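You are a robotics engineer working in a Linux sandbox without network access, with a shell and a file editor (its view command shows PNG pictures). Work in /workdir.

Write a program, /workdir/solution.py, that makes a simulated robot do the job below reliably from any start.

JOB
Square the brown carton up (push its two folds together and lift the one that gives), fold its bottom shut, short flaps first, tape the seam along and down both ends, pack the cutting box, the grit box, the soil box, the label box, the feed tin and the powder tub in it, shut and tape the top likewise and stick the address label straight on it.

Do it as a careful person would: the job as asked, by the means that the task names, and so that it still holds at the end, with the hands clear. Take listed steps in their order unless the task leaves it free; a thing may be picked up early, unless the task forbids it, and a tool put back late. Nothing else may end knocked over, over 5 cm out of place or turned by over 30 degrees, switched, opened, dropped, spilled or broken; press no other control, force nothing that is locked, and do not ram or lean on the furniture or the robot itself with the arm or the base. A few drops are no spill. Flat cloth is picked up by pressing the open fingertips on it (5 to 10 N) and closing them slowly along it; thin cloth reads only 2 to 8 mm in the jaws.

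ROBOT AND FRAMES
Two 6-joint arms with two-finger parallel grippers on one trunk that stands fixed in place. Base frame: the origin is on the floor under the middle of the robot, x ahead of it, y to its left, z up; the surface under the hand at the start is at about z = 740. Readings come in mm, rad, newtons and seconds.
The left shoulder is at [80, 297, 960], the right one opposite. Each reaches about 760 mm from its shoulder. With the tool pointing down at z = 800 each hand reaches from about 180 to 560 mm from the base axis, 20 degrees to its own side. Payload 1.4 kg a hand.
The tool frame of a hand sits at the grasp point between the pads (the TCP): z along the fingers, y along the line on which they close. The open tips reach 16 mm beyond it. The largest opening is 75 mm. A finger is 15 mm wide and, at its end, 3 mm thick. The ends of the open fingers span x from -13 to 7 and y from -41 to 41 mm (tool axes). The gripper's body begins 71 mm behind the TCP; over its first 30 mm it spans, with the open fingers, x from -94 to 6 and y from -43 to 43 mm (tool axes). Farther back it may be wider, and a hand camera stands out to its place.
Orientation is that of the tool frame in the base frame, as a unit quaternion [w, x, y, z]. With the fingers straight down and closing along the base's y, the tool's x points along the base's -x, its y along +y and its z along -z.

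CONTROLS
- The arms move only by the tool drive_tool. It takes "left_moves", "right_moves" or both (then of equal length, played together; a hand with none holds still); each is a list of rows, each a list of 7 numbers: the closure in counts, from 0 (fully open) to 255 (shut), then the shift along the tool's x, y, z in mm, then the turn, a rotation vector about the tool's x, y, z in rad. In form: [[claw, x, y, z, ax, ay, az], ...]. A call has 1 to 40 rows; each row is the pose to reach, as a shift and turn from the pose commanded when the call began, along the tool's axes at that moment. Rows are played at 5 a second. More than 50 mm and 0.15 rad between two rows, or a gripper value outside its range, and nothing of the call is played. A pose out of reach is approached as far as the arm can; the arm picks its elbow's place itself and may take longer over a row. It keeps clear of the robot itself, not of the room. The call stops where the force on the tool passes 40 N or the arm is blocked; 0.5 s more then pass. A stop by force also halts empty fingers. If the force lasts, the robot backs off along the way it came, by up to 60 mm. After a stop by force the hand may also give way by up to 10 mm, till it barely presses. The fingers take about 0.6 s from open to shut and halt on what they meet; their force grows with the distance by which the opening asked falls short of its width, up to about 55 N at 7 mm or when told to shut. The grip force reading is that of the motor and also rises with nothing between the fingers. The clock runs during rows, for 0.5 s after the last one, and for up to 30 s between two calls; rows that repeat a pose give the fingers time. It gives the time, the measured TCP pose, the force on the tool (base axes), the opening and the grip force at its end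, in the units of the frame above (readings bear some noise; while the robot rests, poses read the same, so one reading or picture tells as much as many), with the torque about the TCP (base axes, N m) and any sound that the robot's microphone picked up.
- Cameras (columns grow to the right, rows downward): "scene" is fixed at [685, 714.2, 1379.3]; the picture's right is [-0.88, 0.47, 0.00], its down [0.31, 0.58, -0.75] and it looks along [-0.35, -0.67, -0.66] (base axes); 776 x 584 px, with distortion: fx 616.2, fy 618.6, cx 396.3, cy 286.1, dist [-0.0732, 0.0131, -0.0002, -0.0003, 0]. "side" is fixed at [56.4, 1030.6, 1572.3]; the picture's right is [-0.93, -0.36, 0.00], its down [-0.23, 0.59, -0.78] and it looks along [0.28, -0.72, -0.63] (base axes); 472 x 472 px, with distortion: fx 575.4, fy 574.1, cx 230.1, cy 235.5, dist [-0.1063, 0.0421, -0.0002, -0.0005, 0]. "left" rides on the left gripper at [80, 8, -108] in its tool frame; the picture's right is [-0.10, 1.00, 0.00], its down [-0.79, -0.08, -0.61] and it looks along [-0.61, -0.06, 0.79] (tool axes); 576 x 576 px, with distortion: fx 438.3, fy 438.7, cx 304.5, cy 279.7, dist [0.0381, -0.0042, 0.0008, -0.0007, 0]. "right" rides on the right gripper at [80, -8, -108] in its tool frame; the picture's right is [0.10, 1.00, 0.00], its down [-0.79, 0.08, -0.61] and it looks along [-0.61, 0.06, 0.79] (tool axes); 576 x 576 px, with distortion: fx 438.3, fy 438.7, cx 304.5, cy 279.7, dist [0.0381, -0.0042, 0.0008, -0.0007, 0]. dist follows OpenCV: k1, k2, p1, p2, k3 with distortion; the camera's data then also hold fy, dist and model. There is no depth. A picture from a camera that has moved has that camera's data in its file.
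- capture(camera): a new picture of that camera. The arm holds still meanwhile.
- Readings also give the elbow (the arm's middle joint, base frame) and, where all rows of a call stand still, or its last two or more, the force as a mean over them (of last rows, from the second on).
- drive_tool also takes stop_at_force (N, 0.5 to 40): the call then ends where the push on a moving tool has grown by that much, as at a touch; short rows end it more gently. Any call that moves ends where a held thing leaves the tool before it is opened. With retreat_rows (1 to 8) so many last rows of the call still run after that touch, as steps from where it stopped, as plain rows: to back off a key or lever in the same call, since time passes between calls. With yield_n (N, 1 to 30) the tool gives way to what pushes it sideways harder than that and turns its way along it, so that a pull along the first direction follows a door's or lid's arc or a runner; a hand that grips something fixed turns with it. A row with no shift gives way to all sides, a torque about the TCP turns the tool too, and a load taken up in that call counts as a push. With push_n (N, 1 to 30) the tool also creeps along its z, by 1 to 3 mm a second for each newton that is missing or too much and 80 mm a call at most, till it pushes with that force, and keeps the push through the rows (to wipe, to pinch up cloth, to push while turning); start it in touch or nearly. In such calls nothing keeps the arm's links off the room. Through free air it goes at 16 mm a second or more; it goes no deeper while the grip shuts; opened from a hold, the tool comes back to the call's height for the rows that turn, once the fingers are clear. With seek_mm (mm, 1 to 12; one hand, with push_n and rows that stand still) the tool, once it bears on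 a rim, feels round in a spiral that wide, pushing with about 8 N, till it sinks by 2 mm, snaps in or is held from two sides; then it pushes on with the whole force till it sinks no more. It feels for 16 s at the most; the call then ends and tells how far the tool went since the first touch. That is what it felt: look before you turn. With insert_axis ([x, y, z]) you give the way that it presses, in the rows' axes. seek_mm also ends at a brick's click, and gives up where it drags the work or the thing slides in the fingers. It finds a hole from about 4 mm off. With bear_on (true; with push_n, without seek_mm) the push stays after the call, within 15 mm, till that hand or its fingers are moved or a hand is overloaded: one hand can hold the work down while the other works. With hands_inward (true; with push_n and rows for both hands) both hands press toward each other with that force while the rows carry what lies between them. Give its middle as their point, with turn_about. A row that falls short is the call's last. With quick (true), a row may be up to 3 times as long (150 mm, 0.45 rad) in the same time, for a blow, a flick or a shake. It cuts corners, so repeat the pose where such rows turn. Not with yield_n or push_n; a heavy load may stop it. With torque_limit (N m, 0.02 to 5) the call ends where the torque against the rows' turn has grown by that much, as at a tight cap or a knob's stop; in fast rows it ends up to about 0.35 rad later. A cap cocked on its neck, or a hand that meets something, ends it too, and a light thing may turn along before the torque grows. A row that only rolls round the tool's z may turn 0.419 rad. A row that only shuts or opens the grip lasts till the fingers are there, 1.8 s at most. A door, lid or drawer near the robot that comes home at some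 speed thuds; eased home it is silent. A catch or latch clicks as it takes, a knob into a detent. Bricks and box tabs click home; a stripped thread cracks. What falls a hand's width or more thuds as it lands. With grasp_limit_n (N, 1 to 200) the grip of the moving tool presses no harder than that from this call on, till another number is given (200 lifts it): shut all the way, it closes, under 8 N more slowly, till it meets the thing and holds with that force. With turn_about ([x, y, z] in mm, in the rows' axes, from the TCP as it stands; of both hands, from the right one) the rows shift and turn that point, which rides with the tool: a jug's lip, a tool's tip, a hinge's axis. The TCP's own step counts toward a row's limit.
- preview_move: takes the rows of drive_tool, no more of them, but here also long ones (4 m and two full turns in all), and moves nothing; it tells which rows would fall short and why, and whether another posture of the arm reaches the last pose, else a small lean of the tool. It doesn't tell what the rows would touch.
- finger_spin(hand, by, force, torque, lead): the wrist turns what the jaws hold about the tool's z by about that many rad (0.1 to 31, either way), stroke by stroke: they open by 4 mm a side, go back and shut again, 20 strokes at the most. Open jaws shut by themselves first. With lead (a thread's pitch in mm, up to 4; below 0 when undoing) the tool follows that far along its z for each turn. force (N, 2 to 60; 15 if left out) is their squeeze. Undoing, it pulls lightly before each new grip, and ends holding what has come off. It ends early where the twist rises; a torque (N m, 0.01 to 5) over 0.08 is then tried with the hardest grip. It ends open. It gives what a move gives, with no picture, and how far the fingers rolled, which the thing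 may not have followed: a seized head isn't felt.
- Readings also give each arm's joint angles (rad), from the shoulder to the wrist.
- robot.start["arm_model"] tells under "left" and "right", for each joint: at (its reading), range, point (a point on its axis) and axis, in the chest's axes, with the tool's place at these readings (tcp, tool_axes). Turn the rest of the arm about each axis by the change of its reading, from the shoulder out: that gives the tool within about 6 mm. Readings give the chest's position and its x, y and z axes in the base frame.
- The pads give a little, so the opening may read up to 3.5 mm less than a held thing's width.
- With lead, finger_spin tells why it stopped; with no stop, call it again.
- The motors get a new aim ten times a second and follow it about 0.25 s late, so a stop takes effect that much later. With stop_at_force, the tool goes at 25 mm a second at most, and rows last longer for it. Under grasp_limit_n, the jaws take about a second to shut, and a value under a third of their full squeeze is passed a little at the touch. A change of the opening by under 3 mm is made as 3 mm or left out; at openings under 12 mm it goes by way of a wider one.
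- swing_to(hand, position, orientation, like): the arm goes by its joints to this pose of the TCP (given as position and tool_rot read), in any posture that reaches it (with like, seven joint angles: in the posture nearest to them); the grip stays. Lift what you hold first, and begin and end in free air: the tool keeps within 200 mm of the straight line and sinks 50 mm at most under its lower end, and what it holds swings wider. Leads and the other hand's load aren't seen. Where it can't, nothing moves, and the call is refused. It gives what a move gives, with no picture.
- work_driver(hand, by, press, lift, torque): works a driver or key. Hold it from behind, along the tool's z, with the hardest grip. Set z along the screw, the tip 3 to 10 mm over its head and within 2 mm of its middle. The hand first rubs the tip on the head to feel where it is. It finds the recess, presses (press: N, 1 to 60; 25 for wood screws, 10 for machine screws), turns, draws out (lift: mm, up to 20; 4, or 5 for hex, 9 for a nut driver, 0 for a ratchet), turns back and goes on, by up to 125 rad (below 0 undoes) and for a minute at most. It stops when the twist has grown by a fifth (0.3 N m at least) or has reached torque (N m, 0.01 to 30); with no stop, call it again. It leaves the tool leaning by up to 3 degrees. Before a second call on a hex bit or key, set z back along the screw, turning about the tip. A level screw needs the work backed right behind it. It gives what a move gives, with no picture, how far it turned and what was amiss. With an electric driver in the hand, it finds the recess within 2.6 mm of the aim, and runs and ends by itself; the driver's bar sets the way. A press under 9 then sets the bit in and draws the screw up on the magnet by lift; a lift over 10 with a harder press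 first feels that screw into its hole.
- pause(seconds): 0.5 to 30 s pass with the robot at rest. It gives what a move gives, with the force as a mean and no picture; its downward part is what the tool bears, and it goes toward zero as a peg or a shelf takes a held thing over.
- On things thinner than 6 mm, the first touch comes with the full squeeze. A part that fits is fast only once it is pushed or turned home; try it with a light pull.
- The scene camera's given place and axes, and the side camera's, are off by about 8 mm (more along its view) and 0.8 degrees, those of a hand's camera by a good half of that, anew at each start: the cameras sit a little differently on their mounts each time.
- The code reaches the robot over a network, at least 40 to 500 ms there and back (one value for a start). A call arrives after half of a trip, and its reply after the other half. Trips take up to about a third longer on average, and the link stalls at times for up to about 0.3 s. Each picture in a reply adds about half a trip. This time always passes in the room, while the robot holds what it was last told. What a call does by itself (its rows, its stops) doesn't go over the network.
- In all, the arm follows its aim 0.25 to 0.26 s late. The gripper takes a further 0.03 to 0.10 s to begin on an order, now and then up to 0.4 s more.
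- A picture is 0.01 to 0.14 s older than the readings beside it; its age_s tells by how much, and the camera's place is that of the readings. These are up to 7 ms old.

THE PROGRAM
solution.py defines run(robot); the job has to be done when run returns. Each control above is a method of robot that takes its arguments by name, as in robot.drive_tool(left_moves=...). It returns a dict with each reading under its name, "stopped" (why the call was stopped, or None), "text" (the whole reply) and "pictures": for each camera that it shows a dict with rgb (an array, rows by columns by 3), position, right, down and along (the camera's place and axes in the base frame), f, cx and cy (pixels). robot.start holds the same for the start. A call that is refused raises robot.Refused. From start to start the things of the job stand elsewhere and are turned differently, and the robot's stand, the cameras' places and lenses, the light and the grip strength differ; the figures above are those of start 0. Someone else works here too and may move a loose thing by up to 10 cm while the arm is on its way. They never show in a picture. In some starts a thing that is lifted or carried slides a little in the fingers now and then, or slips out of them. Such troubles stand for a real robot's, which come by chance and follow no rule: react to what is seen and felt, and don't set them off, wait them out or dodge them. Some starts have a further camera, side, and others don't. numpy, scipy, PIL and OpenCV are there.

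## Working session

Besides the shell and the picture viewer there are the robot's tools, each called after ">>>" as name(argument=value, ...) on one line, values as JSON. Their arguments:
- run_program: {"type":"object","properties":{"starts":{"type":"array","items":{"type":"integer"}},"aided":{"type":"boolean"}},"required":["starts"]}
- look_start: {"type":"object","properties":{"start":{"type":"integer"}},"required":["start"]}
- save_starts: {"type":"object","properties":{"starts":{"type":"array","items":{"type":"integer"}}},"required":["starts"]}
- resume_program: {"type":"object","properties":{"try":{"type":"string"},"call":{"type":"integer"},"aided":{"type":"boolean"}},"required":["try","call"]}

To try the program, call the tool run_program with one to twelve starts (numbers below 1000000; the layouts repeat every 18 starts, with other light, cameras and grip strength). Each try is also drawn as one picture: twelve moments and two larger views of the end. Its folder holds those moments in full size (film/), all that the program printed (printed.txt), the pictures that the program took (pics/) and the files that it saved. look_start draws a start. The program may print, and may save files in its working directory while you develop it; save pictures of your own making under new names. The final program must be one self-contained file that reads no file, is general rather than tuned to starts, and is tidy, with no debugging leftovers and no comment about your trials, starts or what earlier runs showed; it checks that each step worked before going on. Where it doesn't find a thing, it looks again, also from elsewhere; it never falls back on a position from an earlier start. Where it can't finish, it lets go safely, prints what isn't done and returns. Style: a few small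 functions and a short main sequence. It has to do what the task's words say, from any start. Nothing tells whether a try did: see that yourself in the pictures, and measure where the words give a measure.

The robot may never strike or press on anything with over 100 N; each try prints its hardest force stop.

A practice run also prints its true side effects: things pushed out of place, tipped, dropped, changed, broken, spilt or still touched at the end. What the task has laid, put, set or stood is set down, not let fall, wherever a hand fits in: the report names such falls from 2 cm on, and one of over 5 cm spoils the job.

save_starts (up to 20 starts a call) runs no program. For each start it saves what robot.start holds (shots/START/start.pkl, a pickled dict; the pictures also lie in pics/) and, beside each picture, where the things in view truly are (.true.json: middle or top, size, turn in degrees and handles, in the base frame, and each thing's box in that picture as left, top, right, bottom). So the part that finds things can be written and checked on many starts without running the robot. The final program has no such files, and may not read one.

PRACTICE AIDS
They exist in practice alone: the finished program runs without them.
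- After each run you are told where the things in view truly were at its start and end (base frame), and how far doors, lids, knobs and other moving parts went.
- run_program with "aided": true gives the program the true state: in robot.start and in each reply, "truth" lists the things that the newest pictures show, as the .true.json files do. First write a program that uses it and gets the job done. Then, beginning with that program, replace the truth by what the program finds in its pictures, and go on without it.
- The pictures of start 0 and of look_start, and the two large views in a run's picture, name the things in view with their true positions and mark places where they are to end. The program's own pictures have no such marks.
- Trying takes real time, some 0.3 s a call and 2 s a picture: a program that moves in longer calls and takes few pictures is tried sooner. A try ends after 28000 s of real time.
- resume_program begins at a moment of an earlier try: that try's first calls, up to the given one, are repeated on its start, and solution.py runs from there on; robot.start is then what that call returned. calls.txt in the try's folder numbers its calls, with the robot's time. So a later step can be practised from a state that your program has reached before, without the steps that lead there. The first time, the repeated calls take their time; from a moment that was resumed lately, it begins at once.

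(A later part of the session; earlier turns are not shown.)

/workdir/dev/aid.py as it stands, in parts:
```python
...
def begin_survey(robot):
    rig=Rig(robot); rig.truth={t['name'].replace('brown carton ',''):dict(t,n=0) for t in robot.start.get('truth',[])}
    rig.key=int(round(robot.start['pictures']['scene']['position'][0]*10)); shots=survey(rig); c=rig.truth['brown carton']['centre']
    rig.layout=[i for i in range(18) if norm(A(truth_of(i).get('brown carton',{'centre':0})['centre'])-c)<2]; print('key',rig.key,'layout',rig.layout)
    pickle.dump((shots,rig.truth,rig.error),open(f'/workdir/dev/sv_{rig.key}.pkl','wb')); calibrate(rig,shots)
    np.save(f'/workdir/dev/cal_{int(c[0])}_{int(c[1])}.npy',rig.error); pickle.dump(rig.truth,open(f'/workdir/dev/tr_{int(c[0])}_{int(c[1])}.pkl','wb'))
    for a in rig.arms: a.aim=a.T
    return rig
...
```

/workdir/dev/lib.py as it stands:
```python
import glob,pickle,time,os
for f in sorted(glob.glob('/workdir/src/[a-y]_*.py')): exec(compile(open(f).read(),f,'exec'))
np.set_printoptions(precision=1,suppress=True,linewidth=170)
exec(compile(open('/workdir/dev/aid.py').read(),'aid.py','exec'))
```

View /workdir/pics/a.png

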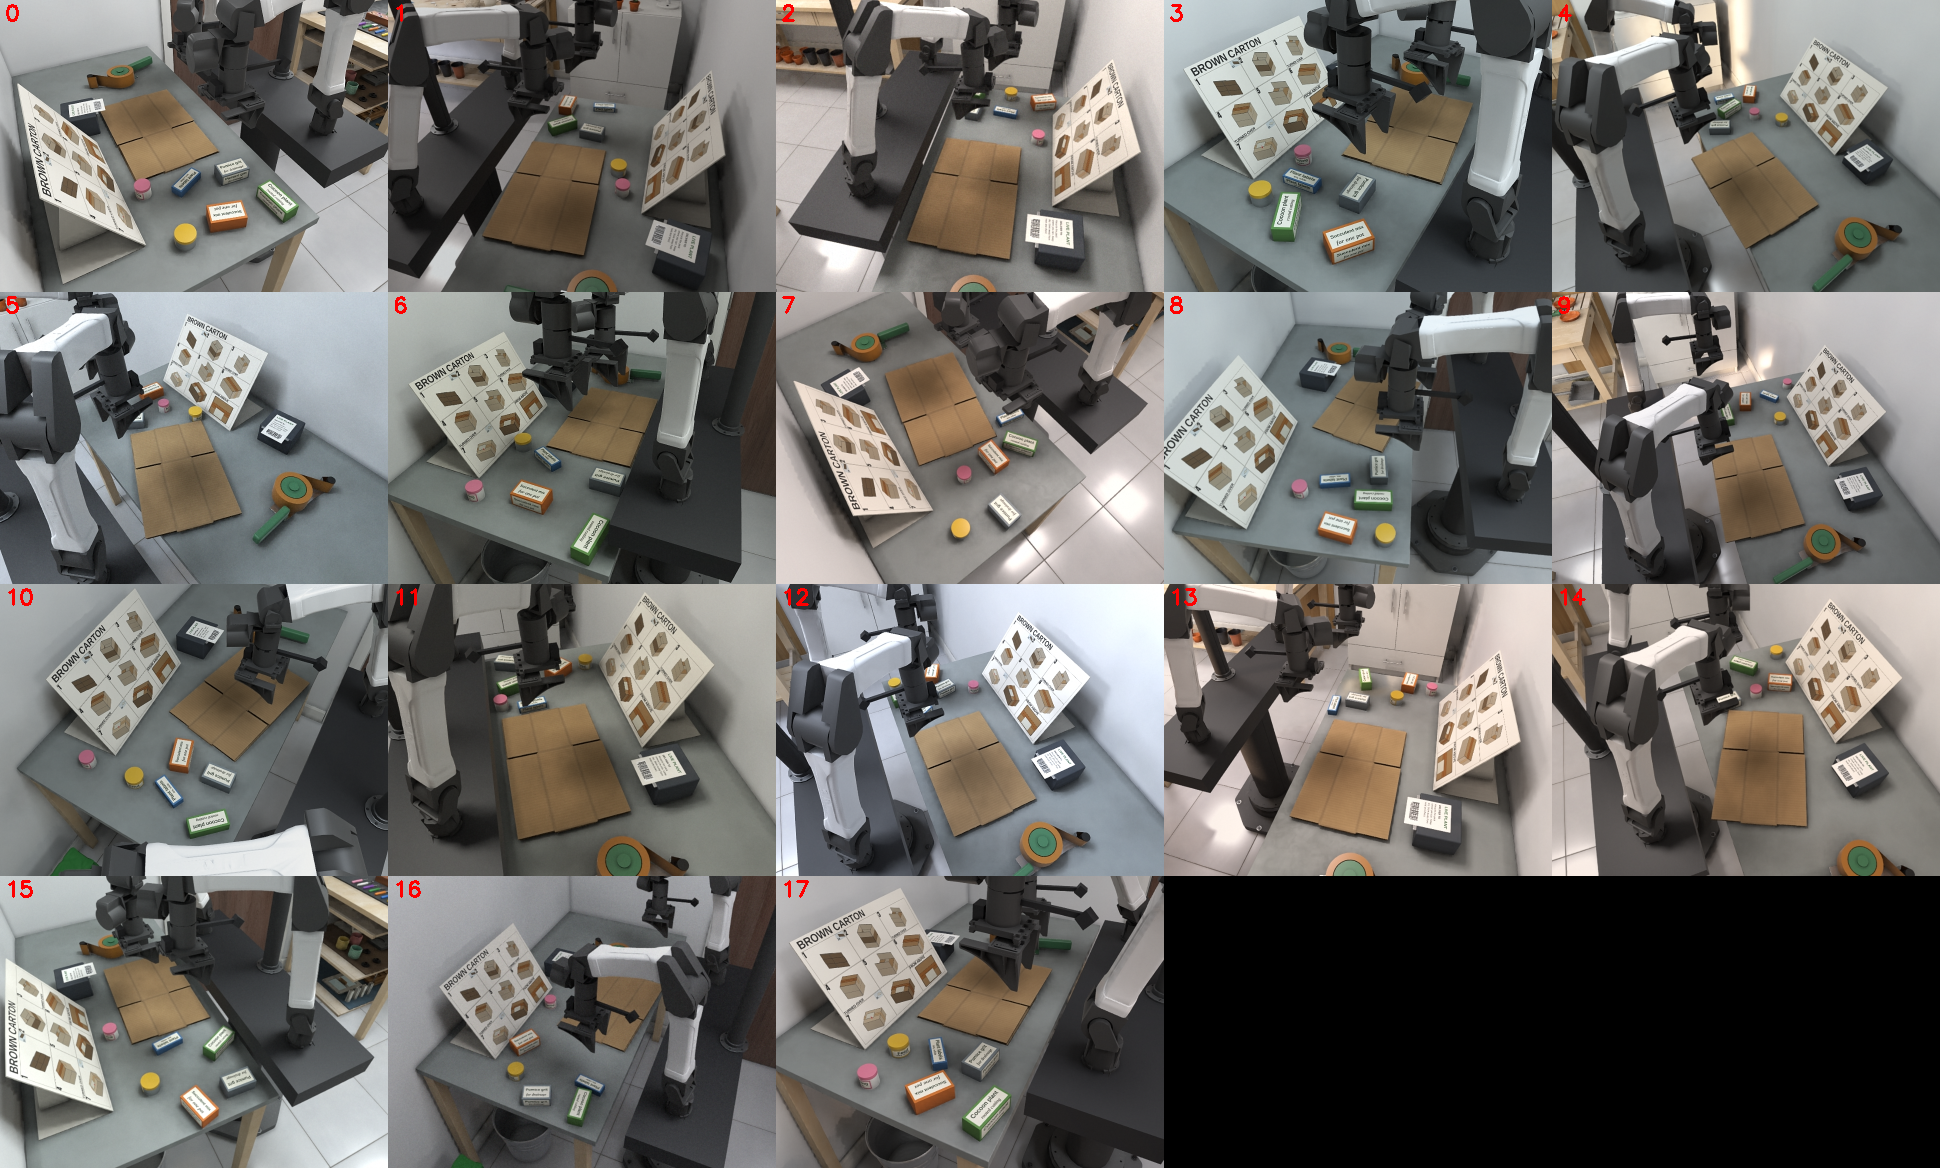

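```bash
cd /workdir; cat > dev/exp.py <<'E'
from lib import *
REPLAY=False
def run(robot):
    rig=begin_survey(robot)
E
rm -f dev/log* pics/a.png
```

```text
(no output)
```

>>> run_program(starts=[25,26,27,28,29,30,31,32,33,34,35], aided=true)

```text
start 25: the program ran to its end; ended at 84 s after 55 calls; force stops 0; side effects: none; picture: runs/088_start25/film.png
truly, at the start (base frame, mm): brown carton middle [433.0, 44.0, 742.0], turned -104.0 degrees; cutting box middle [296.0, 263.0, 760.0], turned 123.0 degrees; brown carton inside top [390.0, 55.0, 828.0], turned -104.0 degrees; grit box middle [475.0, 398.0, 759.0], turned -86.0 degrees; soil box middle [392.0, 247.0, 760.0], turned 89.0 degrees; label box middle [250.0, 163.0, 752.0], turned 169.0 degrees; feed tin middle [603.0, 365.0, 759.0], turned 42.0 degrees; powder tub middle [500.0, 240.0, 760.0], turned -151.0 degrees; address label middle [625.0, -250.0, 815.0], turned -87.0 degrees; brown carton back bottom flap middle [302.0, -98.0, 752.0], turned to 0.0 degrees (shut 90.0, open 0.0); brown carton front bottom flap middle [342.0, 67.0, 742.0], turned to 0.0 degrees (shut 90.0, open 0.0); brown carton back wall middle [393.0, -121.0, 752.0], turned to 178.0 degrees (shut 90.0, open 0.0); brown carton left bottom flap middle [354.0, 100.0, 749.0], turned to 0.0 degrees (shut 90.0, open 0.0); brown carton left wall middle [442.0, 79.0, 749.0], turned to 2.0 degrees (shut 90.0, open 0.0); brown carton back top flap middle [484.0, -143.0, 752.0], turned to 0.0 degrees (shut 90.0, open 0.0); brown carton front top flap middle [525.0, 22.0, 742.0], turned to 0.0 degrees (shut 90.0, open 0.0)
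truly, at the end (base frame, mm): brown carton middle [433.0, 44.0, 742.0], turned -104.0 degrees; cutting box middle [296.0, 263.0, 760.0], turned 123.0 degrees; brown carton inside top [390.0, 55.0, 828.0], turned -104.0 degrees; grit box middle [475.0, 398.0, 759.0], turned -86.0 degrees; soil box middle [392.0, 247.0, 760.0], turned 89.0 degrees; label box middle [250.0, 163.0, 752.0], turned 169.0 degrees; feed tin middle [603.0, 365.0, 759.0], turned 42.0 degrees; powder tub middle [500.0, 240.0, 760.0], turned -151.0 degrees; address label middle [625.0, -250.0, 815.0], turned -87.0 degrees; green tape gun middle [456.0, -420.0, 769.0], turned -7.0 degrees; brown carton back bottom flap middle [302.0, -98.0, 752.0], turned to 0.0 degrees (shut 90.0, open 0.0); brown carton left bottom flap middle [354.0, 100.0, 749.0], turned to 0.0 degrees (shut 90.0, open 0.0); brown carton back wall middle [393.0, -121.0, 752.0], turned to 178.0 degrees (shut 90.0, open 0.0); brown carton right top flap middle [472.0, -176.0, 745.0], turned to -0.0 degrees (shut 90.0, open 0.0); brown carton front bottom flap middle [342.0, 67.0, 742.0], turned to 0.0 degrees (shut 90.0, open 0.0); brown carton back top flap middle [484.0, -143.0, 752.0], turned to 0.0 degrees (shut 90.0, open 0.0)
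truly, parts that move: brown carton back bottom flap turns from 90 (shut) to 0 (open) degrees: 0 at the start, 0 to 0 on the way, 0 at the end; brown carton front bottom flap turns from 90 (shut) to 0 (open) degrees: 0 at the start, 0 to 0 on the way, 0 at the end; brown carton back wall turns from 90 (shut) to 0 (open) degrees: 178 at the start, 178 to 178 on the way, 178 at the end; brown carton left bottom flap turns from 90 (shut) to 0 (open) degrees: 0 at the start, 0 to 0 on the way, 0 at the end; brown carton left wall turns from 90 (shut) to 0 (open) degrees: 2 at the start, 2 to 2 on the way, 2 at the end; brown carton back top flap turns from 90 (shut) to 0 (open) degrees: 0 at the start, 0 to 0 on the way, 0 at the end; brown carton front top flap turns from 90 (shut) to 0 (open) degrees: 0 at the start, 0 to 0 on the way, 0 at the end; brown carton right bottom flap turns from 90 (shut) to 0 (open) degrees: -0 at the start, -0 to -0 on the way, -0 at the end

start 26: the program ran to its end; ended at 92 s after 55 calls; force stops 0; side effects: none; picture: runs/088_start26/film.png
truly, at the start (base frame, mm): brown carton middle [486.0, -33.0, 742.0], turned -108.0 degrees; cutting box middle [404.0, 311.0, 760.0], turned 5.0 degrees; brown carton inside top [444.0, -19.0, 828.0], turned -108.0 degrees; grit box middle [399.0, 203.0, 759.0], turned -82.0 degrees; soil box middle [487.0, 405.0, 760.0], turned -9.0 degrees; label box middle [524.0, 255.0, 752.0], turned 12.0 degrees; feed tin middle [362.0, 410.0, 759.0], turned 39.0 degrees; powder tub middle [618.0, 302.0, 760.0], turned 150.0 degrees; address label middle [658.0, -227.0, 815.0], turned -101.0 degrees; brown carton front bottom flap middle [397.0, -4.0, 742.0], turned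 to 0.0 degrees (shut 90.0, open 0.0); brown carton left bottom flap middle [412.0, 28.0, 749.0], turned to 0.0 degrees (shut 90.0, open 0.0); brown carton back bottom flap middle [344.0, -165.0, 752.0], turned to 0.0 degrees (shut 90.0, open 0.0); brown carton right bottom flap middle [337.0, -200.0, 745.0], turned to -0.0 degrees (shut 90.0, open 0.0); brown carton left wall middle [497.0, 0.0, 749.0], turned to 2.0 degrees (shut 90.0, open 0.0); brown carton back wall middle [433.0, -194.0, 752.0], turned to 178.0 degrees (shut 90.0, open 0.0); brown carton right wall middle [422.0, -228.0, 745.0], turned to 2.0 degrees (shut 90.0, open 0.0)
truly, at the end (base frame, mm): brown carton middle [486.0, -33.0, 742.0], turned -108.0 degrees; cutting box middle [404.0, 311.0, 760.0], turned 5.0 degrees; brown carton inside top [444.0, -19.0, 828.0], turned -108.0 degrees; grit box middle [399.0, 203.0, 759.0], turned -82.0 degrees; soil box middle [487.0, 405.0, 760.0], turned -9.0 degrees; label box middle [524.0, 255.0, 752.0], turned 12.0 degrees; feed tin middle [362.0, 410.0, 759.0], turned 39.0 degrees; powder tub middle [618.0, 302.0, 760.0], turned 150.0 degrees; address label middle [658.0, -227.0, 815.0], turned -101.0 degrees; brown carton right bottom flap middle [337.0, -200.0, 745.0], turned to -0.0 degrees (shut 90.0, open 0.0); brown carton back bottom flap middle [344.0, -165.0, 752.0], turned to 0.0 degrees (shut 90.0, open 0.0); brown carton right wall middle [422.0, -228.0, 745.0], turned to 2.0 degrees (shut 90.0, open 0.0); brown carton back wall middle [433.0, -194.0, 752.0], turned to 178.0 degrees (shut 90.0, open 0.0); brown carton right top flap middle [507.0, -256.0, 745.0], turned to -0.0 degrees (shut 90.0, open 0.0); brown carton back top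 flap middle [522.0, -224.0, 752.0], turned to 0.0 degrees (shut 90.0, open 0.0)
truly, parts that move: brown carton front bottom flap turns from 90 (shut) to 0 (open) degrees: 0 at the start, 0 to 0 on the way, 0 at the end; brown carton left bottom flap turns from 90 (shut) to 0 (open) degrees: 0 at the start, 0 to 0 on the way, 0 at the end; brown carton back bottom flap turns from 90 (shut) to 0 (open) degrees: 0 at the start, 0 to 0 on the way, 0 at the end; brown carton right bottom flap turns from 90 (shut) to 0 (open) degrees: -0 at the start, -0 to -0 on the way, -0 at the end; brown carton left wall turns from 90 (shut) to 0 (open) degrees: 2 at the start, 2 to 2 on the way, 2 at the end; brown carton back wall turns from 90 (shut) to 0 (open) degrees: 178 at the start, 178 to 178 on the way, 178 at the end; brown carton right wall turns from 90 (shut) to 0 (open) degrees: 2 at the start, 2 to 2 on the way, 2 at the end; brown carton back top flap turns from 90 (shut) to 0 (open) degrees: 0 at the start, 0 to 0 on the way, 0 at the end

start 27: the program ran to its end; ended at 97 s after 55 calls; force stops 0; side effects: none; picture: runs/088_start27/film.png
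truly, at the start (base frame, mm): brown carton middle [426.0, 5.0, 742.0], turned -95.0 degrees; cutting box middle [416.0, 270.0, 760.0], turned 87.0 degrees; brown carton inside top [381.0, 9.0, 828.0], turned -95.0 degrees; grit box middle [380.0, 394.0, 759.0], turned -21.0 degrees; soil box middle [521.0, 325.0, 760.0], turned -108.0 degrees; label box middle [645.0, 331.0, 752.0], turned 131.0 degrees; feed tin middle [634.0, 173.0, 759.0], turned -127.0 degrees; powder tub middle [761.0, 382.0, 760.0], turned 107.0 degrees; address label middle [736.0, -245.0, 815.0], turned -95.0 degrees; brown carton front bottom flap middle [332.0, 14.0, 742.0], turned to 0.0 degrees (shut 90.0, open 0.0); brown carton left bottom flap middle [339.0, 48.0, 749.0], turned to 0.0 degrees (shut 90.0, open 0.0); brown carton back bottom flap middle [317.0, -156.0, 752.0], turned to 0.0 degrees (shut 90.0, open 0.0); brown carton right bottom flap middle [318.0, -191.0, 745.0], turned to -0.0 degrees (shut 90.0, open 0.0); brown carton left wall middle [429.0, 40.0, 749.0], turned to 2.0 degrees (shut 90.0, open 0.0); brown carton back wall middle [411.0, -164.0, 752.0], turned to 178.0 degrees (shut 90.0, open 0.0); brown carton right wall middle [408.0, -199.0, 745.0], turned to 2.0 degrees (shut 90.0, open 0.0)
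truly, at the end (base frame, mm): brown carton middle [426.0, 5.0, 742.0], turned -95.0 degrees; cutting box middle [416.0, 270.0, 760.0], turned 87.0 degrees; brown carton inside top [381.0, 9.0, 828.0], turned -95.0 degrees; grit box middle [380.0, 394.0, 759.0], turned -21.0 degrees; soil box middle [521.0, 325.0, 760.0], turned -108.0 degrees; label box middle [645.0, 331.0, 752.0], turned 131.0 degrees; feed tin middle [634.0, 173.0, 759.0], turned -127.0 degrees; powder tub middle [761.0, 382.0, 760.0], turned 107.0 degrees; address label middle [736.0, -245.0, 815.0], turned -95.0 degrees; brown carton right bottom flap middle [318.0, -191.0, 745.0], turned to -0.0 degrees (shut 90.0, open 0.0); brown carton back bottom flap middle [317.0, -156.0, 752.0], turned to 0.0 degrees (shut 90.0, open 0.0); brown carton right wall middle [408.0, -199.0, 745.0], turned to 2.0 degrees (shut 90.0, open 0.0); brown carton back wall middle [411.0, -164.0, 752.0], turned to 178.0 degrees (shut 90.0, open 0.0); green tape gun middle [519.0, -388.0, 769.0], turned 8.0 degrees; brown carton right top flap middle [497.0, -207.0, 745.0], turned to -0.0 degrees (shut 90.0, open 0.0); brown carton left bottom flap middle [339.0, 48.0, 749.0], turned to 0.0 degrees (shut 90.0, open 0.0)
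truly, parts that move: brown carton front bottom flap turns from 90 (shut) to 0 (open) degrees: 0 at the start, 0 to 0 on the way, 0 at the end; brown carton left bottom flap turns from 90 (shut) to 0 (open) degrees: 0 at the start, 0 to 0 on the way, 0 at the end; brown carton back bottom flap turns from 90 (shut) to 0 (open) degrees: 0 at the start, 0 to 0 on the way, 0 at the end; brown carton right bottom flap turns from 90 (shut) to 0 (open) degrees: -0 at the start, -0 to -0 on the way, -0 at the end; brown carton left wall turns from 90 (shut) to 0 (open) degrees: 2 at the start, 2 to 2 on the way, 2 at the end; brown carton back wall turns from 90 (shut) to 0 (open) degrees: 178 at the start, 178 to 178 on the way, 178 at the end; brown carton right wall turns from 90 (shut) to 0 (open) degrees: 2 at the start, 2 to 2 on the way, 2 at the end; brown carton back top flap turns from 90 (shut) to 0 (open) degrees: 0 at the start, 0 to 0 on the way, 0 at the end

start 28: the program ran to its end; ended at 82 s after 55 calls; force stops 0; side effects: none; picture: runs/088_start28/film.png
truly, at the start (base frame, mm): brown carton middle [451.0, -159.0, 742.0], turned -103.0 degrees; cutting box middle [323.0, 193.0, 760.0], turned 44.0 degrees; brown carton inside top [408.0, -149.0, 828.0], turned -103.0 degrees; grit box middle [359.0, 61.0, 759.0], turned 5.0 degrees; soil box middle [485.0, 51.0, 760.0], turned -71.0 degrees; label box middle [461.0, 162.0, 752.0], turned -23.0 degrees; feed tin middle [563.0, 178.0, 759.0], turned -150.0 degrees; powder tub middle [715.0, 197.0, 760.0], turned 168.0 degrees; address label middle [654.0, -393.0, 815.0], turned -88.0 degrees; brown carton front bottom flap middle [360.0, -138.0, 742.0], turned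 to 0.0 degrees (shut 90.0, open 0.0); brown carton left bottom flap middle [372.0, -105.0, 749.0], turned to 0.0 degrees (shut 90.0, open 0.0); brown carton back bottom flap middle [322.0, -304.0, 752.0], turned to 0.0 degrees (shut 90.0, open 0.0); brown carton left wall middle [459.0, -125.0, 749.0], turned to 2.0 degrees (shut 90.0, open 0.0); brown carton right bottom flap middle [318.0, -339.0, 745.0], turned to -0.0 degrees (shut 90.0, open 0.0); brown carton back wall middle [413.0, -325.0, 752.0], turned to 178.0 degrees (shut 90.0, open 0.0); brown carton right wall middle [405.0, -359.0, 745.0], turned to 2.0 degrees (shut 90.0, open 0.0)
truly, at the end (base frame, mm): brown carton middle [451.0, -159.0, 742.0], turned -103.0 degrees; cutting box middle [323.0, 193.0, 760.0], turned 44.0 degrees; brown carton inside top [408.0, -149.0, 828.0], turned -103.0 degrees; grit box middle [359.0, 61.0, 759.0], turned 5.0 degrees; soil box middle [485.0, 51.0, 760.0], turned -71.0 degrees; label box middle [461.0, 162.0, 752.0], turned -23.0 degrees; feed tin middle [563.0, 178.0, 759.0], turned -150.0 degrees; powder tub middle [715.0, 197.0, 760.0], turned 168.0 degrees; address label middle [654.0, -393.0, 815.0], turned -88.0 degrees; brown carton back bottom flap middle [322.0, -304.0, 752.0], turned to 0.0 degrees (shut 90.0, open 0.0); brown carton right bottom flap middle [318.0, -339.0, 745.0], turned to -0.0 degrees (shut 90.0, open 0.0); brown carton back wall middle [413.0, -325.0, 752.0], turned to 178.0 degrees (shut 90.0, open 0.0); brown carton right wall middle [405.0, -359.0, 745.0], turned to 2.0 degrees (shut 90.0, open 0.0); brown carton front bottom flap middle [360.0, -138.0, 742.0], turned to 0.0 degrees (shut 90.0, open 0.0); brown carton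 right top flap middle [493.0, -379.0, 745.0], turned to -0.0 degrees (shut 90.0, open 0.0); brown carton back top flap middle [505.0, -346.0, 752.0], turned to 0.0 degrees (shut 90.0, open 0.0)
truly, parts that move: brown carton front bottom flap turns from 90 (shut) to 0 (open) degrees: 0 at the start, 0 to 0 on the way, 0 at the end; brown carton left bottom flap turns from 90 (shut) to 0 (open) degrees: 0 at the start, 0 to 0 on the way, 0 at the end; brown carton back bottom flap turns from 90 (shut) to 0 (open) degrees: 0 at the start, 0 to 0 on the way, 0 at the end; brown carton left wall turns from 90 (shut) to 0 (open) degrees: 2 at the start, 2 to 2 on the way, 2 at the end; brown carton right bottom flap turns from 90 (shut) to 0 (open) degrees: -0 at the start, -0 to -0 on the way, -0 at the end; brown carton back wall turns from 90 (shut) to 0 (open) degrees: 178 at the start, 178 to 178 on the way, 178 at the end; brown carton right wall turns from 90 (shut) to 0 (open) degrees: 2 at the start, 2 to 2 on the way, 2 at the end; brown carton left top flap turns from 90 (shut) to 0 (open) degrees: 0 at the start, 0 to 0 on the way, 0 at the end

start 29: the program ran to its end; ended at 102 s after 55 calls; force stops 0; side effects: none; picture: runs/088_start29/film.png
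truly, at the start (base frame, mm): brown carton middle [325.0, -35.0, 742.0], turned -90.0 degrees; cutting box middle [247.0, 220.0, 760.0], turned -163.0 degrees; brown carton inside top [280.0, -35.0, 828.0], turned -90.0 degrees; grit box middle [240.0, 356.0, 759.0], turned 156.0 degrees; soil box middle [411.0, 264.0, 760.0], turned -144.0 degrees; label box middle [292.0, 116.0, 752.0], turned 3.0 degrees; feed tin middle [518.0, 287.0, 759.0], turned -46.0 degrees; powder tub middle [197.0, 140.0, 760.0], turned 131.0 degrees; address label middle [550.0, -260.0, 815.0], turned -90.0 degrees; brown carton left bottom flap middle [235.0, 0.0, 749.0], turned to 0.0 degrees (shut 90.0, open 0.0); brown carton left wall middle [325.0, 0.0, 749.0], turned to 2.0 degrees (shut 90.0, open 0.0); brown carton front bottom flap middle [231.0, -35.0, 742.0], turned to 0.0 degrees (shut 90.0, open 0.0); brown carton left top flap middle [415.0, 0.0, 749.0], turned to 0.0 degrees (shut 90.0, open 0.0); brown carton front top flap middle [419.0, -35.0, 742.0], turned to 0.0 degrees (shut 90.0, open 0.0); brown carton back bottom flap middle [231.0, -205.0, 752.0], turned to 0.0 degrees (shut 90.0, open 0.0); brown carton back wall middle [325.0, -205.0, 752.0], turned to 178.0 degrees (shut 90.0, open 0.0)
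truly, at the end (base frame, mm): brown carton middle [325.0, -35.0, 742.0], turned -90.0 degrees; cutting box middle [247.0, 220.0, 760.0], turned -163.0 degrees; brown carton inside top [280.0, -35.0, 828.0], turned -90.0 degrees; grit box middle [240.0, 356.0, 759.0], turned 156.0 degrees; soil box middle [411.0, 264.0, 760.0], turned -144.0 degrees; label box middle [292.0, 116.0, 752.0], turned 3.0 degrees; feed tin middle [518.0, 287.0, 759.0], turned -46.0 degrees; powder tub middle [197.0, 140.0, 760.0], turned 131.0 degrees; address label middle [550.0, -260.0, 815.0], turned -90.0 degrees; brown carton back bottom flap middle [231.0, -205.0, 752.0], turned to 0.0 degrees (shut 90.0, open 0.0); brown carton right wall middle [325.0, -240.0, 745.0], turned to 2.0 degrees (shut 90.0, open 0.0); green tape gun middle [359.0, -461.0, 769.0], turned 10.0 degrees; brown carton back wall middle [325.0, -205.0, 752.0], turned to 178.0 degrees (shut 90.0, open 0.0); brown carton right top flap middle [415.0, -240.0, 745.0], turned to -0.0 degrees (shut 90.0, open 0.0); brown carton back top flap middle [419.0, -205.0, 752.0], turned to 0.0 degrees (shut 90.0, open 0.0); brown carton front bottom flap middle [231.0, -35.0, 742.0], turned to 0.0 degrees (shut 90.0, open 0.0)
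truly, parts that move: brown carton left bottom flap turns from 90 (shut) to 0 (open) degrees: 0 at the start, 0 to 0 on the way, 0 at the end; brown carton left wall turns from 90 (shut) to 0 (open) degrees: 2 at the start, 2 to 2 on the way, 2 at the end; brown carton front bottom flap turns from 90 (shut) to 0 (open) degrees: 0 at the start, 0 to 0 on the way, 0 at the end; brown carton left top flap turns from 90 (shut) to 0 (open) degrees: 0 at the start, 0 to 0 on the way, 0 at the end; brown carton front top flap turns from 90 (shut) to 0 (open) degrees: 0 at the start, 0 to 0 on the way, 0 at the end; brown carton back bottom flap turns from 90 (shut) to 0 (open) degrees: 0 at the start, 0 to 0 on the way, 0 at the end; brown carton back wall turns from 90 (shut) to 0 (open) degrees: 178 at the start, 178 to 178 on the way, 178 at the end; brown carton back top flap turns from 90 (shut) to 0 (open) degrees: 0 at the start, 0 to 0 on the way, 0 at the end

start 30: the program ran to its end; ended at 92 s after 55 calls; force stops 0; side effects: none; picture: runs/088_start30/film.png
truly, at the start (base frame, mm): brown carton middle [425.0, -35.0, 742.0], turned -90.0 degrees; cutting box middle [314.0, 261.0, 760.0], turned -176.0 degrees; brown carton inside top [380.0, -35.0, 828.0], turned -90.0 degrees; grit box middle [474.0, 246.0, 759.0], turned 12.0 degrees; soil box middle [460.0, 351.0, 760.0], turned -116.0 degrees; label box middle [349.0, 157.0, 752.0], turned 29.0 degrees; feed tin middle [294.0, 351.0, 759.0], turned 139.0 degrees; powder tub middle [589.0, 201.0, 760.0], turned -7.0 degrees; address label middle [650.0, -260.0, 815.0], turned -90.0 degrees; brown carton front bottom flap middle [331.0, -35.0, 742.0], turned to 0.0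 degrees (shut 90.0, open 0.0); brown carton left bottom flap middle [335.0, 0.0, 749.0], turned to 0.0 degrees (shut 90.0, open 0.0); brown carton back bottom flap middle [331.0, -205.0, 752.0], turned to 0.0 degrees (shut 90.0, open 0.0); brown carton left wall middle [425.0, 0.0, 749.0], turned to 2.0 degrees (shut 90.0, open 0.0); brown carton back wall middle [425.0, -205.0, 752.0], turned to 178.0 degrees (shut 90.0, open 0.0); brown carton left top flap middle [515.0, 0.0, 749.0], turned to 0.0 degrees (shut 90.0, open 0.0); brown carton front top flap middle [519.0, -35.0, 742.0], turned to 0.0 degrees (shut 90.0, open 0.0)
truly, at the end (base frame, mm): brown carton middle [425.0, -35.0, 742.0], turned -90.0 degrees; cutting box middle [314.0, 261.0, 760.0], turned -176.0 degrees; brown carton inside top [380.0, -35.0, 828.0], turned -90.0 degrees; grit box middle [474.0, 246.0, 759.0], turned 12.0 degrees; soil box middle [460.0, 351.0, 760.0], turned -116.0 degrees; label box middle [349.0, 157.0, 752.0], turned 29.0 degrees; feed tin middle [294.0, 351.0, 759.0], turned 139.0 degrees; powder tub middle [589.0, 201.0, 760.0], turned -7.0 degrees; address label middle [650.0, -260.0, 815.0], turned -90.0 degrees; brown carton back bottom flap middle [331.0, -205.0, 752.0], turned to 0.0 degrees (shut 90.0, open 0.0); brown carton back wall middle [425.0, -205.0, 752.0], turned to 178.0 degrees (shut 90.0, open 0.0); green tape gun middle [459.0, -461.0, 769.0], turned 10.0 degrees; brown carton back top flap middle [519.0, -205.0, 752.0], turned to 0.0 degrees (shut 90.0, open 0.0); brown carton front bottom flap middle [331.0, -35.0, 742.0], turned to 0.0 degrees (shut 90.0, open 0.0)
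truly, parts that move: brown carton front bottom flap turns from 90 (shut) to 0 (open) degrees: 0 at the start, 0 to 0 on the way, 0 at the end; brown carton left bottom flap turns from 90 (shut) to 0 (open) degrees: 0 at the start, 0 to 0 on the way, 0 at the end; brown carton back bottom flap turns from 90 (shut) to 0 (open) degrees: 0 at the start, 0 to 0 on the way, 0 at the end; brown carton left wall turns from 90 (shut) to 0 (open) degrees: 2 at the start, 2 to 2 on the way, 2 at the end; brown carton back wall turns from 90 (shut) to 0 (open) degrees: 178 at the start, 178 to 178 on the way, 178 at the end; brown carton left top flap turns from 90 (shut) to 0 (open) degrees: 0 at the start, 0 to 0 on the way, 0 at the end; brown carton front top flap turns from 90 (shut) to 0 (open) degrees: 0 at the start, 0 to 0 on the way, 0 at the end; brown carton right bottom flap turns from 90 (shut) to 0 (open) degrees: -0 at the start, -0 to -0 on the way, -0 at the end

start 31: the program ran to its end; ended at 89 s after 55 calls; force stops 0; side effects: none; picture: runs/088_start31/film.png
truly, at the start (base frame, mm): brown carton middle [525.0, -135.0, 742.0], turned -90.0 degrees; cutting box middle [449.0, 236.0, 760.0], turned 109.0 degrees; brown carton inside top [480.0, -135.0, 828.0], turned -90.0 degrees; grit box middle [453.0, 90.0, 759.0], turned 177.0 degrees; soil box middle [636.0, 256.0, 760.0], turned 85.0 degrees; label box middle [370.0, 52.0, 752.0], turned -86.0 degrees; feed tin middle [598.0, 145.0, 759.0], turned -66.0 degrees; powder tub middle [729.0, 236.0, 760.0], turned 57.0 degrees; address label middle [750.0, -360.0, 815.0], turned -90.0 degrees; brown carton left bottom flap middle [435.0, -100.0, 749.0], turned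 to 0.0 degrees (shut 90.0, open 0.0); brown carton front bottom flap middle [431.0, -135.0, 742.0], turned to 0.0 degrees (shut 90.0, open 0.0); brown carton back bottom flap middle [431.0, -305.0, 752.0], turned to 0.0 degrees (shut 90.0, open 0.0); brown carton left wall middle [525.0, -100.0, 749.0], turned to 2.0 degrees (shut 90.0, open 0.0); brown carton right bottom flap middle [435.0, -340.0, 745.0], turned to -0.0 degrees (shut 90.0, open 0.0); brown carton back wall middle [525.0, -305.0, 752.0], turned to 178.0 degrees (shut 90.0, open 0.0); brown carton right wall middle [525.0, -340.0, 745.0], turned to 2.0 degrees (shut 90.0, open 0.0)
truly, at the end (base frame, mm): brown carton middle [525.0, -135.0, 742.0], turned -90.0 degrees; cutting box middle [449.0, 236.0, 760.0], turned 109.0 degrees; brown carton inside top [480.0, -135.0, 828.0], turned -90.0 degrees; grit box middle [453.0, 90.0, 759.0], turned 177.0 degrees; soil box middle [636.0, 256.0, 760.0], turned 85.0 degrees; label box middle [370.0, 52.0, 752.0], turned -86.0 degrees; feed tin middle [598.0, 145.0, 759.0], turned -66.0 degrees; powder tub middle [729.0, 236.0, 760.0], turned 57.0 degrees; address label middle [750.0, -360.0, 815.0], turned -90.0 degrees; brown carton back bottom flap middle [431.0, -305.0, 752.0], turned to 0.0 degrees (shut 90.0, open 0.0); brown carton right bottom flap middle [435.0, -340.0, 745.0], turned to -0.0 degrees (shut 90.0, open 0.0); brown carton back wall middle [525.0, -305.0, 752.0], turned to 178.0 degrees (shut 90.0, open 0.0); brown carton right wall middle [525.0, -340.0, 745.0], turned to 2.0 degrees (shut 90.0, open 0.0); brown carton front bottom flap middle [431.0, -135.0, 742.0], turned to 0.0 degrees (shut 90.0, open 0.0); brown carton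 left bottom flap middle [435.0, -100.0, 749.0], turned to 0.0 degrees (shut 90.0, open 0.0)
truly, parts that move: brown carton left bottom flap turns from 90 (shut) to 0 (open) degrees: 0 at the start, 0 to 0 on the way, 0 at the end; brown carton front bottom flap turns from 90 (shut) to 0 (open) degrees: 0 at the start, 0 to 0 on the way, 0 at the end; brown carton back bottom flap turns from 90 (shut) to 0 (open) degrees: 0 at the start, 0 to 0 on the way, 0 at the end; brown carton left wall turns from 90 (shut) to 0 (open) degrees: 2 at the start, 2 to 2 on the way, 2 at the end; brown carton right bottom flap turns from 90 (shut) to 0 (open) degrees: -0 at the start, -0 to -0 on the way, -0 at the end; brown carton back wall turns from 90 (shut) to 0 (open) degrees: 178 at the start, 178 to 178 on the way, 178 at the end; brown carton right wall turns from 90 (shut) to 0 (open) degrees: 2 at the start, 2 to 2 on the way, 2 at the end; brown carton right top flap turns from 90 (shut) to 0 (open) degrees: -0 at the start, -0 to -0 on the way, -0 at the end

start 32: the program ran to its end; ended at 95 s after 55 calls; force stops 0; side effects: none; picture: runs/088_start32/film.png
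truly, at the start (base frame, mm): brown carton middle [450.0, -80.0, 742.0], turned -115.0 degrees; cutting box middle [500.0, 267.0, 760.0], turned 136.0 degrees; brown carton inside top [409.0, -61.0, 828.0], turned -115.0 degrees; grit box middle [385.0, 111.0, 759.0], turned 7.0 degrees; soil box middle [600.0, 132.0, 760.0], turned -26.0 degrees; label box middle [392.0, 239.0, 752.0], turned -100.0 degrees; feed tin middle [655.0, 296.0, 759.0], turned -164.0 degrees; powder tub middle [497.0, 120.0, 760.0], turned 174.0 degrees; address label middle [646.0, -308.0, 815.0], turned -84.0 degrees; brown carton back bottom flap middle [293.0, -195.0, 752.0], turned to 0.0 degrees (shut 90.0, open 0.0); brown carton front bottom flap middle [364.0, -41.0, 742.0], turned to 0.0 degrees (shut 90.0, open 0.0); brown carton left bottom flap middle [382.0, -11.0, 749.0], turned to 0.0 degrees (shut 90.0, open 0.0); brown carton right bottom flap middle [282.0, -229.0, 745.0], turned to -0.0 degrees (shut 90.0, open 0.0); brown carton back wall middle [379.0, -234.0, 752.0], turned to 178.0 degrees (shut 90.0, open 0.0); brown carton left wall middle [464.0, -48.0, 749.0], turned to 2.0 degrees (shut 90.0, open 0.0); brown carton right wall middle [364.0, -266.0, 745.0], turned to 2.0 degrees (shut 90.0, open 0.0)
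truly, at the end (base frame, mm): brown carton middle [450.0, -80.0, 742.0], turned -115.0 degrees; cutting box middle [500.0, 267.0, 760.0], turned 136.0 degrees; brown carton inside top [409.0, -61.0, 828.0], turned -115.0 degrees; grit box middle [385.0, 111.0, 759.0], turned 7.0 degrees; soil box middle [600.0, 132.0, 760.0], turned -26.0 degrees; label box middle [392.0, 239.0, 752.0], turned -100.0 degrees; feed tin middle [655.0, 296.0, 759.0], turned -164.0 degrees; powder tub middle [497.0, 120.0, 760.0], turned 174.0 degrees; address label middle [646.0, -308.0, 815.0], turned -84.0 degrees; brown carton right bottom flap middle [282.0, -229.0, 745.0], turned to -0.0 degrees (shut 90.0, open 0.0); brown carton back bottom flap middle [293.0, -195.0, 752.0], turned to 0.0 degrees (shut 90.0, open 0.0); brown carton right wall middle [364.0, -266.0, 745.0], turned to 2.0 degrees (shut 90.0, open 0.0); brown carton back wall middle [379.0, -234.0, 752.0], turned to 178.0 degrees (shut 90.0, open 0.0); brown carton right top flap middle [446.0, -304.0, 745.0], turned to -0.0 degrees (shut 90.0, open 0.0); brown carton back top flap middle [464.0, -273.0, 752.0], turned to 0.0 degrees (shut 90.0, open 0.0)
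truly, parts that move: brown carton back bottom flap turns from 90 (shut) to 0 (open) degrees: 0 at the start, 0 to 0 on the way, 0 at the end; brown carton front bottom flap turns from 90 (shut) to 0 (open) degrees: 0 at the start, 0 to 0 on the way, 0 at the end; brown carton left bottom flap turns from 90 (shut) to 0 (open) degrees: 0 at the start, 0 to 0 on the way, 0 at the end; brown carton right bottom flap turns from 90 (shut) to 0 (open) degrees: -0 at the start, -0 to -0 on the way, -0 at the end; brown carton back wall turns from 90 (shut) to 0 (open) degrees: 178 at the start, 178 to 178 on the way, 178 at the end; brown carton left wall turns from 90 (shut) to 0 (open) degrees: 2 at the start, 2 to 2 on the way, 2 at the end; brown carton right wall turns from 90 (shut) to 0 (open) degrees: 2 at the start, 2 to 2 on the way, 2 at the end; brown carton back top flap turns from 90 (shut) to 0 (open) degrees: 0 at the start, 0 to 0 on the way, 0 at the end

start 33: the program ran to its end; ended at 113 s after 55 calls; force stops 0; side effects: none; picture: runs/088_start33/film.png
truly, at the start (base frame, mm): brown carton middle [325.0, -85.0, 742.0], turned -90.0 degrees; cutting box middle [220.0, 153.0, 760.0], turned -153.0 degrees; brown carton inside top [280.0, -85.0, 828.0], turned -90.0 degrees; grit box middle [236.0, 296.0, 759.0], turned -2.0 degrees; soil box middle [360.0, 317.0, 760.0], turned 106.0 degrees; label box middle [360.0, 82.0, 752.0], turned 8.0 degrees; feed tin middle [453.0, 202.0, 759.0], turned 36.0 degrees; powder tub middle [509.0, -31.0, 760.0], turned 129.0 degrees; address label middle [550.0, -310.0, 815.0], turned -90.0 degrees; brown carton left wall middle [325.0, -50.0, 749.0], turned to 2.0 degrees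 (shut 90.0, open 0.0); brown carton left top flap middle [415.0, -50.0, 749.0], turned to 0.0 degrees (shut 90.0, open 0.0); brown carton left bottom flap middle [235.0, -50.0, 749.0], turned to 0.0 degrees (shut 90.0, open 0.0); brown carton front top flap middle [419.0, -85.0, 742.0], turned to 0.0 degrees (shut 90.0, open 0.0); brown carton front bottom flap middle [231.0, -85.0, 742.0], turned to 0.0 degrees (shut 90.0, open 0.0); brown carton back wall middle [325.0, -255.0, 752.0], turned to 178.0 degrees (shut 90.0, open 0.0); brown carton back top flap middle [419.0, -255.0, 752.0], turned to 0.0 degrees (shut 90.0, open 0.0)
truly, at the end (base frame, mm): cutting box middle [220.0, 153.0, 760.0], turned -153.0 degrees; brown carton inside top [280.0, -85.0, 828.0], turned -90.0 degrees; grit box middle [236.0, 296.0, 759.0], turned -2.0 degrees; soil box middle [360.0, 317.0, 760.0], turned 106.0 degrees; label box middle [360.0, 82.0, 752.0], turned 8.0 degrees; feed tin middle [453.0, 202.0, 759.0], turned 36.0 degrees; powder tub middle [509.0, -31.0, 760.0], turned 129.0 degrees; address label middle [550.0, -310.0, 815.0], turned -90.0 degrees; brown carton right bottom flap middle [235.0, -290.0, 745.0], turned to -0.0 degrees (shut 90.0, open 0.0); brown carton back bottom flap middle [231.0, -255.0, 752.0], turned to 0.0 degrees (shut 90.0, open 0.0); brown carton right wall middle [325.0, -290.0, 745.0], turned to 2.0 degrees (shut 90.0, open 0.0); brown carton back wall middle [325.0, -255.0, 752.0], turned to 178.0 degrees (shut 90.0, open 0.0); brown carton right top flap middle [415.0, -290.0, 745.0], turned to -0.0 degrees (shut 90.0, open 0.0); green tape gun middle [359.0, -511.0, 769.0], turned 10.0 degrees; brown carton back top flap middle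 [419.0, -255.0, 752.0], turned to 0.0 degrees (shut 90.0, open 0.0); brown carton front bottom flap middle [231.0, -85.0, 742.0], turned to 0.0 degrees (shut 90.0, open 0.0)
truly, parts that move: brown carton left wall turns from 90 (shut) to 0 (open) degrees: 2 at the start, 2 to 2 on the way, 2 at the end; brown carton left top flap turns from 90 (shut) to 0 (open) degrees: 0 at the start, 0 to 0 on the way, 0 at the end; brown carton left bottom flap turns from 90 (shut) to 0 (open) degrees: 0 at the start, 0 to 0 on the way, 0 at the end; brown carton front top flap turns from 90 (shut) to 0 (open) degrees: 0 at the start, 0 to 0 on the way, 0 at the end; brown carton front bottom flap turns from 90 (shut) to 0 (open) degrees: 0 at the start, 0 to 0 on the way, 0 at the end; brown carton back wall turns from 90 (shut) to 0 (open) degrees: 178 at the start, 178 to 178 on the way, 178 at the end; brown carton back top flap turns from 90 (shut) to 0 (open) degrees: 0 at the start, 0 to 0 on the way, 0 at the end; brown carton back bottom flap turns from 90 (shut) to 0 (open) degrees: 0 at the start, 0 to 0 on the way, 0 at the end

start 34: the program ran to its end; ended at 93 s after 55 calls; force stops 0; side effects: none; picture: runs/088_start34/film.png
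truly, at the start (base frame, mm): brown carton middle [407.0, -55.0, 742.0], turned -95.0 degrees; cutting box middle [327.0, 344.0, 760.0], turned 97.0 degrees; brown carton inside top [362.0, -52.0, 828.0], turned -95.0 degrees; grit box middle [462.0, 359.0, 759.0], turned -156.0 degrees; soil box middle [606.0, 184.0, 760.0], turned -119.0 degrees; label box middle [333.0, 255.0, 752.0], turned -6.0 degrees; feed tin middle [567.0, 306.0, 759.0], turned 162.0 degrees; powder tub middle [623.0, -40.0, 760.0], turned -163.0 degrees; address label middle [650.0, -260.0, 815.0], turned -90.0 degrees; brown carton front bottom flap middle [313.0, -47.0, 742.0], turned to 0.0 degrees (shut 90.0, open 0.0); brown carton back bottom flap middle [299.0, -217.0, 752.0], turned to 0.0 degrees (shut 90.0, open 0.0); brown carton left bottom flap middle [320.0, -13.0, 749.0], turned to 0.0 degrees (shut 90.0, open 0.0); brown carton back wall middle [392.0, -225.0, 752.0], turned to 178.0 degrees (shut 90.0, open 0.0); brown carton left wall middle [410.0, -20.0, 749.0], turned to 2.0 degrees (shut 90.0, open 0.0); brown carton right bottom flap middle [299.0, -252.0, 745.0], turned to -0.0 degrees (shut 90.0, open 0.0); brown carton right wall middle [389.0, -260.0, 745.0], turned to 2.0 degrees (shut 90.0, open 0.0)
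truly, at the end (base frame, mm): brown carton middle [407.0, -55.0, 742.0], turned -95.0 degrees; cutting box middle [327.0, 344.0, 760.0], turned 97.0 degrees; brown carton inside top [362.0, -52.0, 828.0], turned -95.0 degrees; grit box middle [462.0, 359.0, 759.0], turned -156.0 degrees; soil box middle [606.0, 184.0, 760.0], turned -119.0 degrees; label box middle [333.0, 255.0, 752.0], turned -6.0 degrees; feed tin middle [567.0, 306.0, 759.0], turned 162.0 degrees; powder tub middle [623.0, -40.0, 760.0], turned -163.0 degrees; address label middle [650.0, -260.0, 815.0], turned -90.0 degrees; brown carton right bottom flap middle [299.0, -252.0, 745.0], turned to -0.0 degrees (shut 90.0, open 0.0); brown carton back bottom flap middle [299.0, -217.0, 752.0], turned to 0.0 degrees (shut 90.0, open 0.0); brown carton right wall middle [389.0, -260.0, 745.0], turned to 2.0 degrees (shut 90.0, open 0.0); brown carton back wall middle [392.0, -225.0, 752.0], turned to 178.0 degrees (shut 90.0, open 0.0); green tape gun middle [459.0, -461.0, 769.0], turned 10.0 degrees; brown carton right top flap middle [479.0, -267.0, 745.0], turned to -0.0 degrees (shut 90.0, open 0.0); brown carton back top flap middle [486.0, -233.0, 752.0], turned to 0.0 degrees (shut 90.0, open 0.0)
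truly, parts that move: brown carton front bottom flap turns from 90 (shut) to 0 (open) degrees: 0 at the start, 0 to 0 on the way, 0 at the end; brown carton back bottom flap turns from 90 (shut) to 0 (open) degrees: 0 at the start, 0 to 0 on the way, 0 at the end; brown carton left bottom flap turns from 90 (shut) to 0 (open) degrees: 0 at the start, 0 to 0 on the way, 0 at the end; brown carton back wall turns from 90 (shut) to 0 (open) degrees: 178 at the start, 178 to 178 on the way, 178 at the end; brown carton left wall turns from 90 (shut) to 0 (open) degrees: 2 at the start, 2 to 2 on the way, 2 at the end; brown carton right bottom flap turns from 90 (shut) to 0 (open) degrees: -0 at the start, -0 to -0 on the way, -0 at the end; brown carton right wall turns from 90 (shut) to 0 (open) degrees: 2 at the start, 2 to 2 on the way, 2 at the end; brown carton back top flap turns from 90 (shut) to 0 (open) degrees: 0 at the start, 0 to 0 on the way, 0 at the end

start 35: the program ran to its end; ended at 84 s after 55 calls; force stops 0; side effects: none; picture: runs/088_start35/film.png
truly, at the start (base frame, mm): brown carton middle [415.0, 95.0, 742.0], turned -90.0 degrees; cutting box middle [236.0, 433.0, 760.0], turned -103.0 degrees; brown carton inside top [370.0, 96.0, 828.0], turned -90.0 degrees; grit box middle [309.0, 307.0, 759.0], turned -97.0 degrees; soil box middle [366.0, 438.0, 760.0], turned 56.0 degrees; label box middle [417.0, 323.0, 752.0], turned 128.0 degrees; feed tin middle [512.0, 347.0, 759.0], turned -120.0 degrees; powder tub middle [513.0, 461.0, 760.0], turned 161.0 degrees; address label middle [667.0, -128.0, 815.0], turned -83.0 degrees; brown carton back bottom flap middle [320.0, -74.0, 752.0], turned to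 0.0 degrees (shut 90.0, open 0.0); brown carton front bottom flap middle [321.0, 96.0, 742.0], turned to 0.0 degrees (shut 90.0, open 0.0); brown carton right bottom flap middle [324.0, -109.0, 745.0], turned to -0.0 degrees (shut 90.0, open 0.0); brown carton left bottom flap middle [325.0, 131.0, 749.0], turned to 0.0 degrees (shut 90.0, open 0.0); brown carton back wall middle [414.0, -74.0, 752.0], turned to 178.0 degrees (shut 90.0, open 0.0); brown carton right wall middle [414.0, -110.0, 745.0], turned to 2.0 degrees (shut 90.0, open 0.0); brown carton left wall middle [415.0, 131.0, 749.0], turned to 2.0 degrees (shut 90.0, open 0.0)
truly, at the end (base frame, mm): brown carton middle [415.0, 95.0, 742.0], turned -90.0 degrees; cutting box middle [236.0, 433.0, 760.0], turned -103.0 degrees; brown carton inside top [370.0, 96.0, 828.0], turned -90.0 degrees; grit box middle [309.0, 307.0, 759.0], turned -97.0 degrees; soil box middle [366.0, 438.0, 760.0], turned 56.0 degrees; label box middle [417.0, 323.0, 752.0], turned 128.0 degrees; feed tin middle [512.0, 347.0, 759.0], turned -120.0 degrees; powder tub middle [513.0, 461.0, 760.0], turned 161.0 degrees; address label middle [667.0, -128.0, 815.0], turned -83.0 degrees; green tape gun middle [398.0, -306.0, 769.0], turned 16.0 degrees; brown carton right bottom flap middle [324.0, -109.0, 745.0], turned to -0.0 degrees (shut 90.0, open 0.0); brown carton left bottom flap middle [325.0, 131.0, 749.0], turned to 0.0 degrees (shut 90.0, open 0.0); brown carton back bottom flap middle [320.0, -74.0, 752.0], turned to 0.0 degrees (shut 90.0, open 0.0); brown carton right wall middle [414.0, -110.0, 745.0], turned to 2.0 degrees (shut 90.0, open 0.0); brown carton front bottom flap middle [321.0, 96.0, 742.0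], turned to 0.0 degrees (shut 90.0, open 0.0); brown carton left wall middle [415.0, 131.0, 749.0], turned to 2.0 degrees (shut 90.0, open 0.0)
truly, parts that move: brown carton back bottom flap turns from 90 (shut) to 0 (open) degrees: 0 at the start, 0 to 0 on the way, 0 at the end; brown carton front bottom flap turns from 90 (shut) to 0 (open) degrees: 0 at the start, 0 to 0 on the way, 0 at the end; brown carton right bottom flap turns from 90 (shut) to 0 (open) degrees: -0 at the start, -0 to -0 on the way, -0 at the end; brown carton left bottom flap turns from 90 (shut) to 0 (open) degrees: 0 at the start, 0 to 0 on the way, 0 at the end; brown carton back wall turns from 90 (shut) to 0 (open) degrees: 178 at the start, 178 to 178 on the way, 178 at the end; brown carton right wall turns from 90 (shut) to 0 (open) degrees: 2 at the start, 2 to 2 on the way, 2 at the end; brown carton left wall turns from 90 (shut) to 0 (open) degrees: 2 at the start, 2 to 2 on the way, 2 at the end; brown carton right top flap turns from 90 (shut) to 0 (open) degrees: -0 at the start, -0 to -0 on the way, -0 at the end
```

```bash
cd /workdir; cat dev/log*.txt | grep -v '^   adjust\|^tape\|^ [ 0-9]*\]$' | cut -c1-200
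```

```text
key 4921 layout [8]
   level [ 4. -3.  3.]
key 4856 layout [2, 15]
   level [ 8. -6.  2.]
key 2067 layout [14]
   level [ 8. -0.  4.]
key 5839 layout [17]
   level [-4. -0.  3.]
key 2026 layout [16]
   level [ 8. -0.  3.]
key 1442 layout [13]
   level [8. 3. 6.]
key 5550 layout [10]
   level [8. 3. 2.]
key 7615 layout [12]
   level [16. -0.  6.]
key 1175 layout [11]
   level [ 8. -3.  4.]
key 6950 layout [7]
   level [-4.  3.  2.]
key 3896 layout [9]
   level [20. -0.  4.]
```

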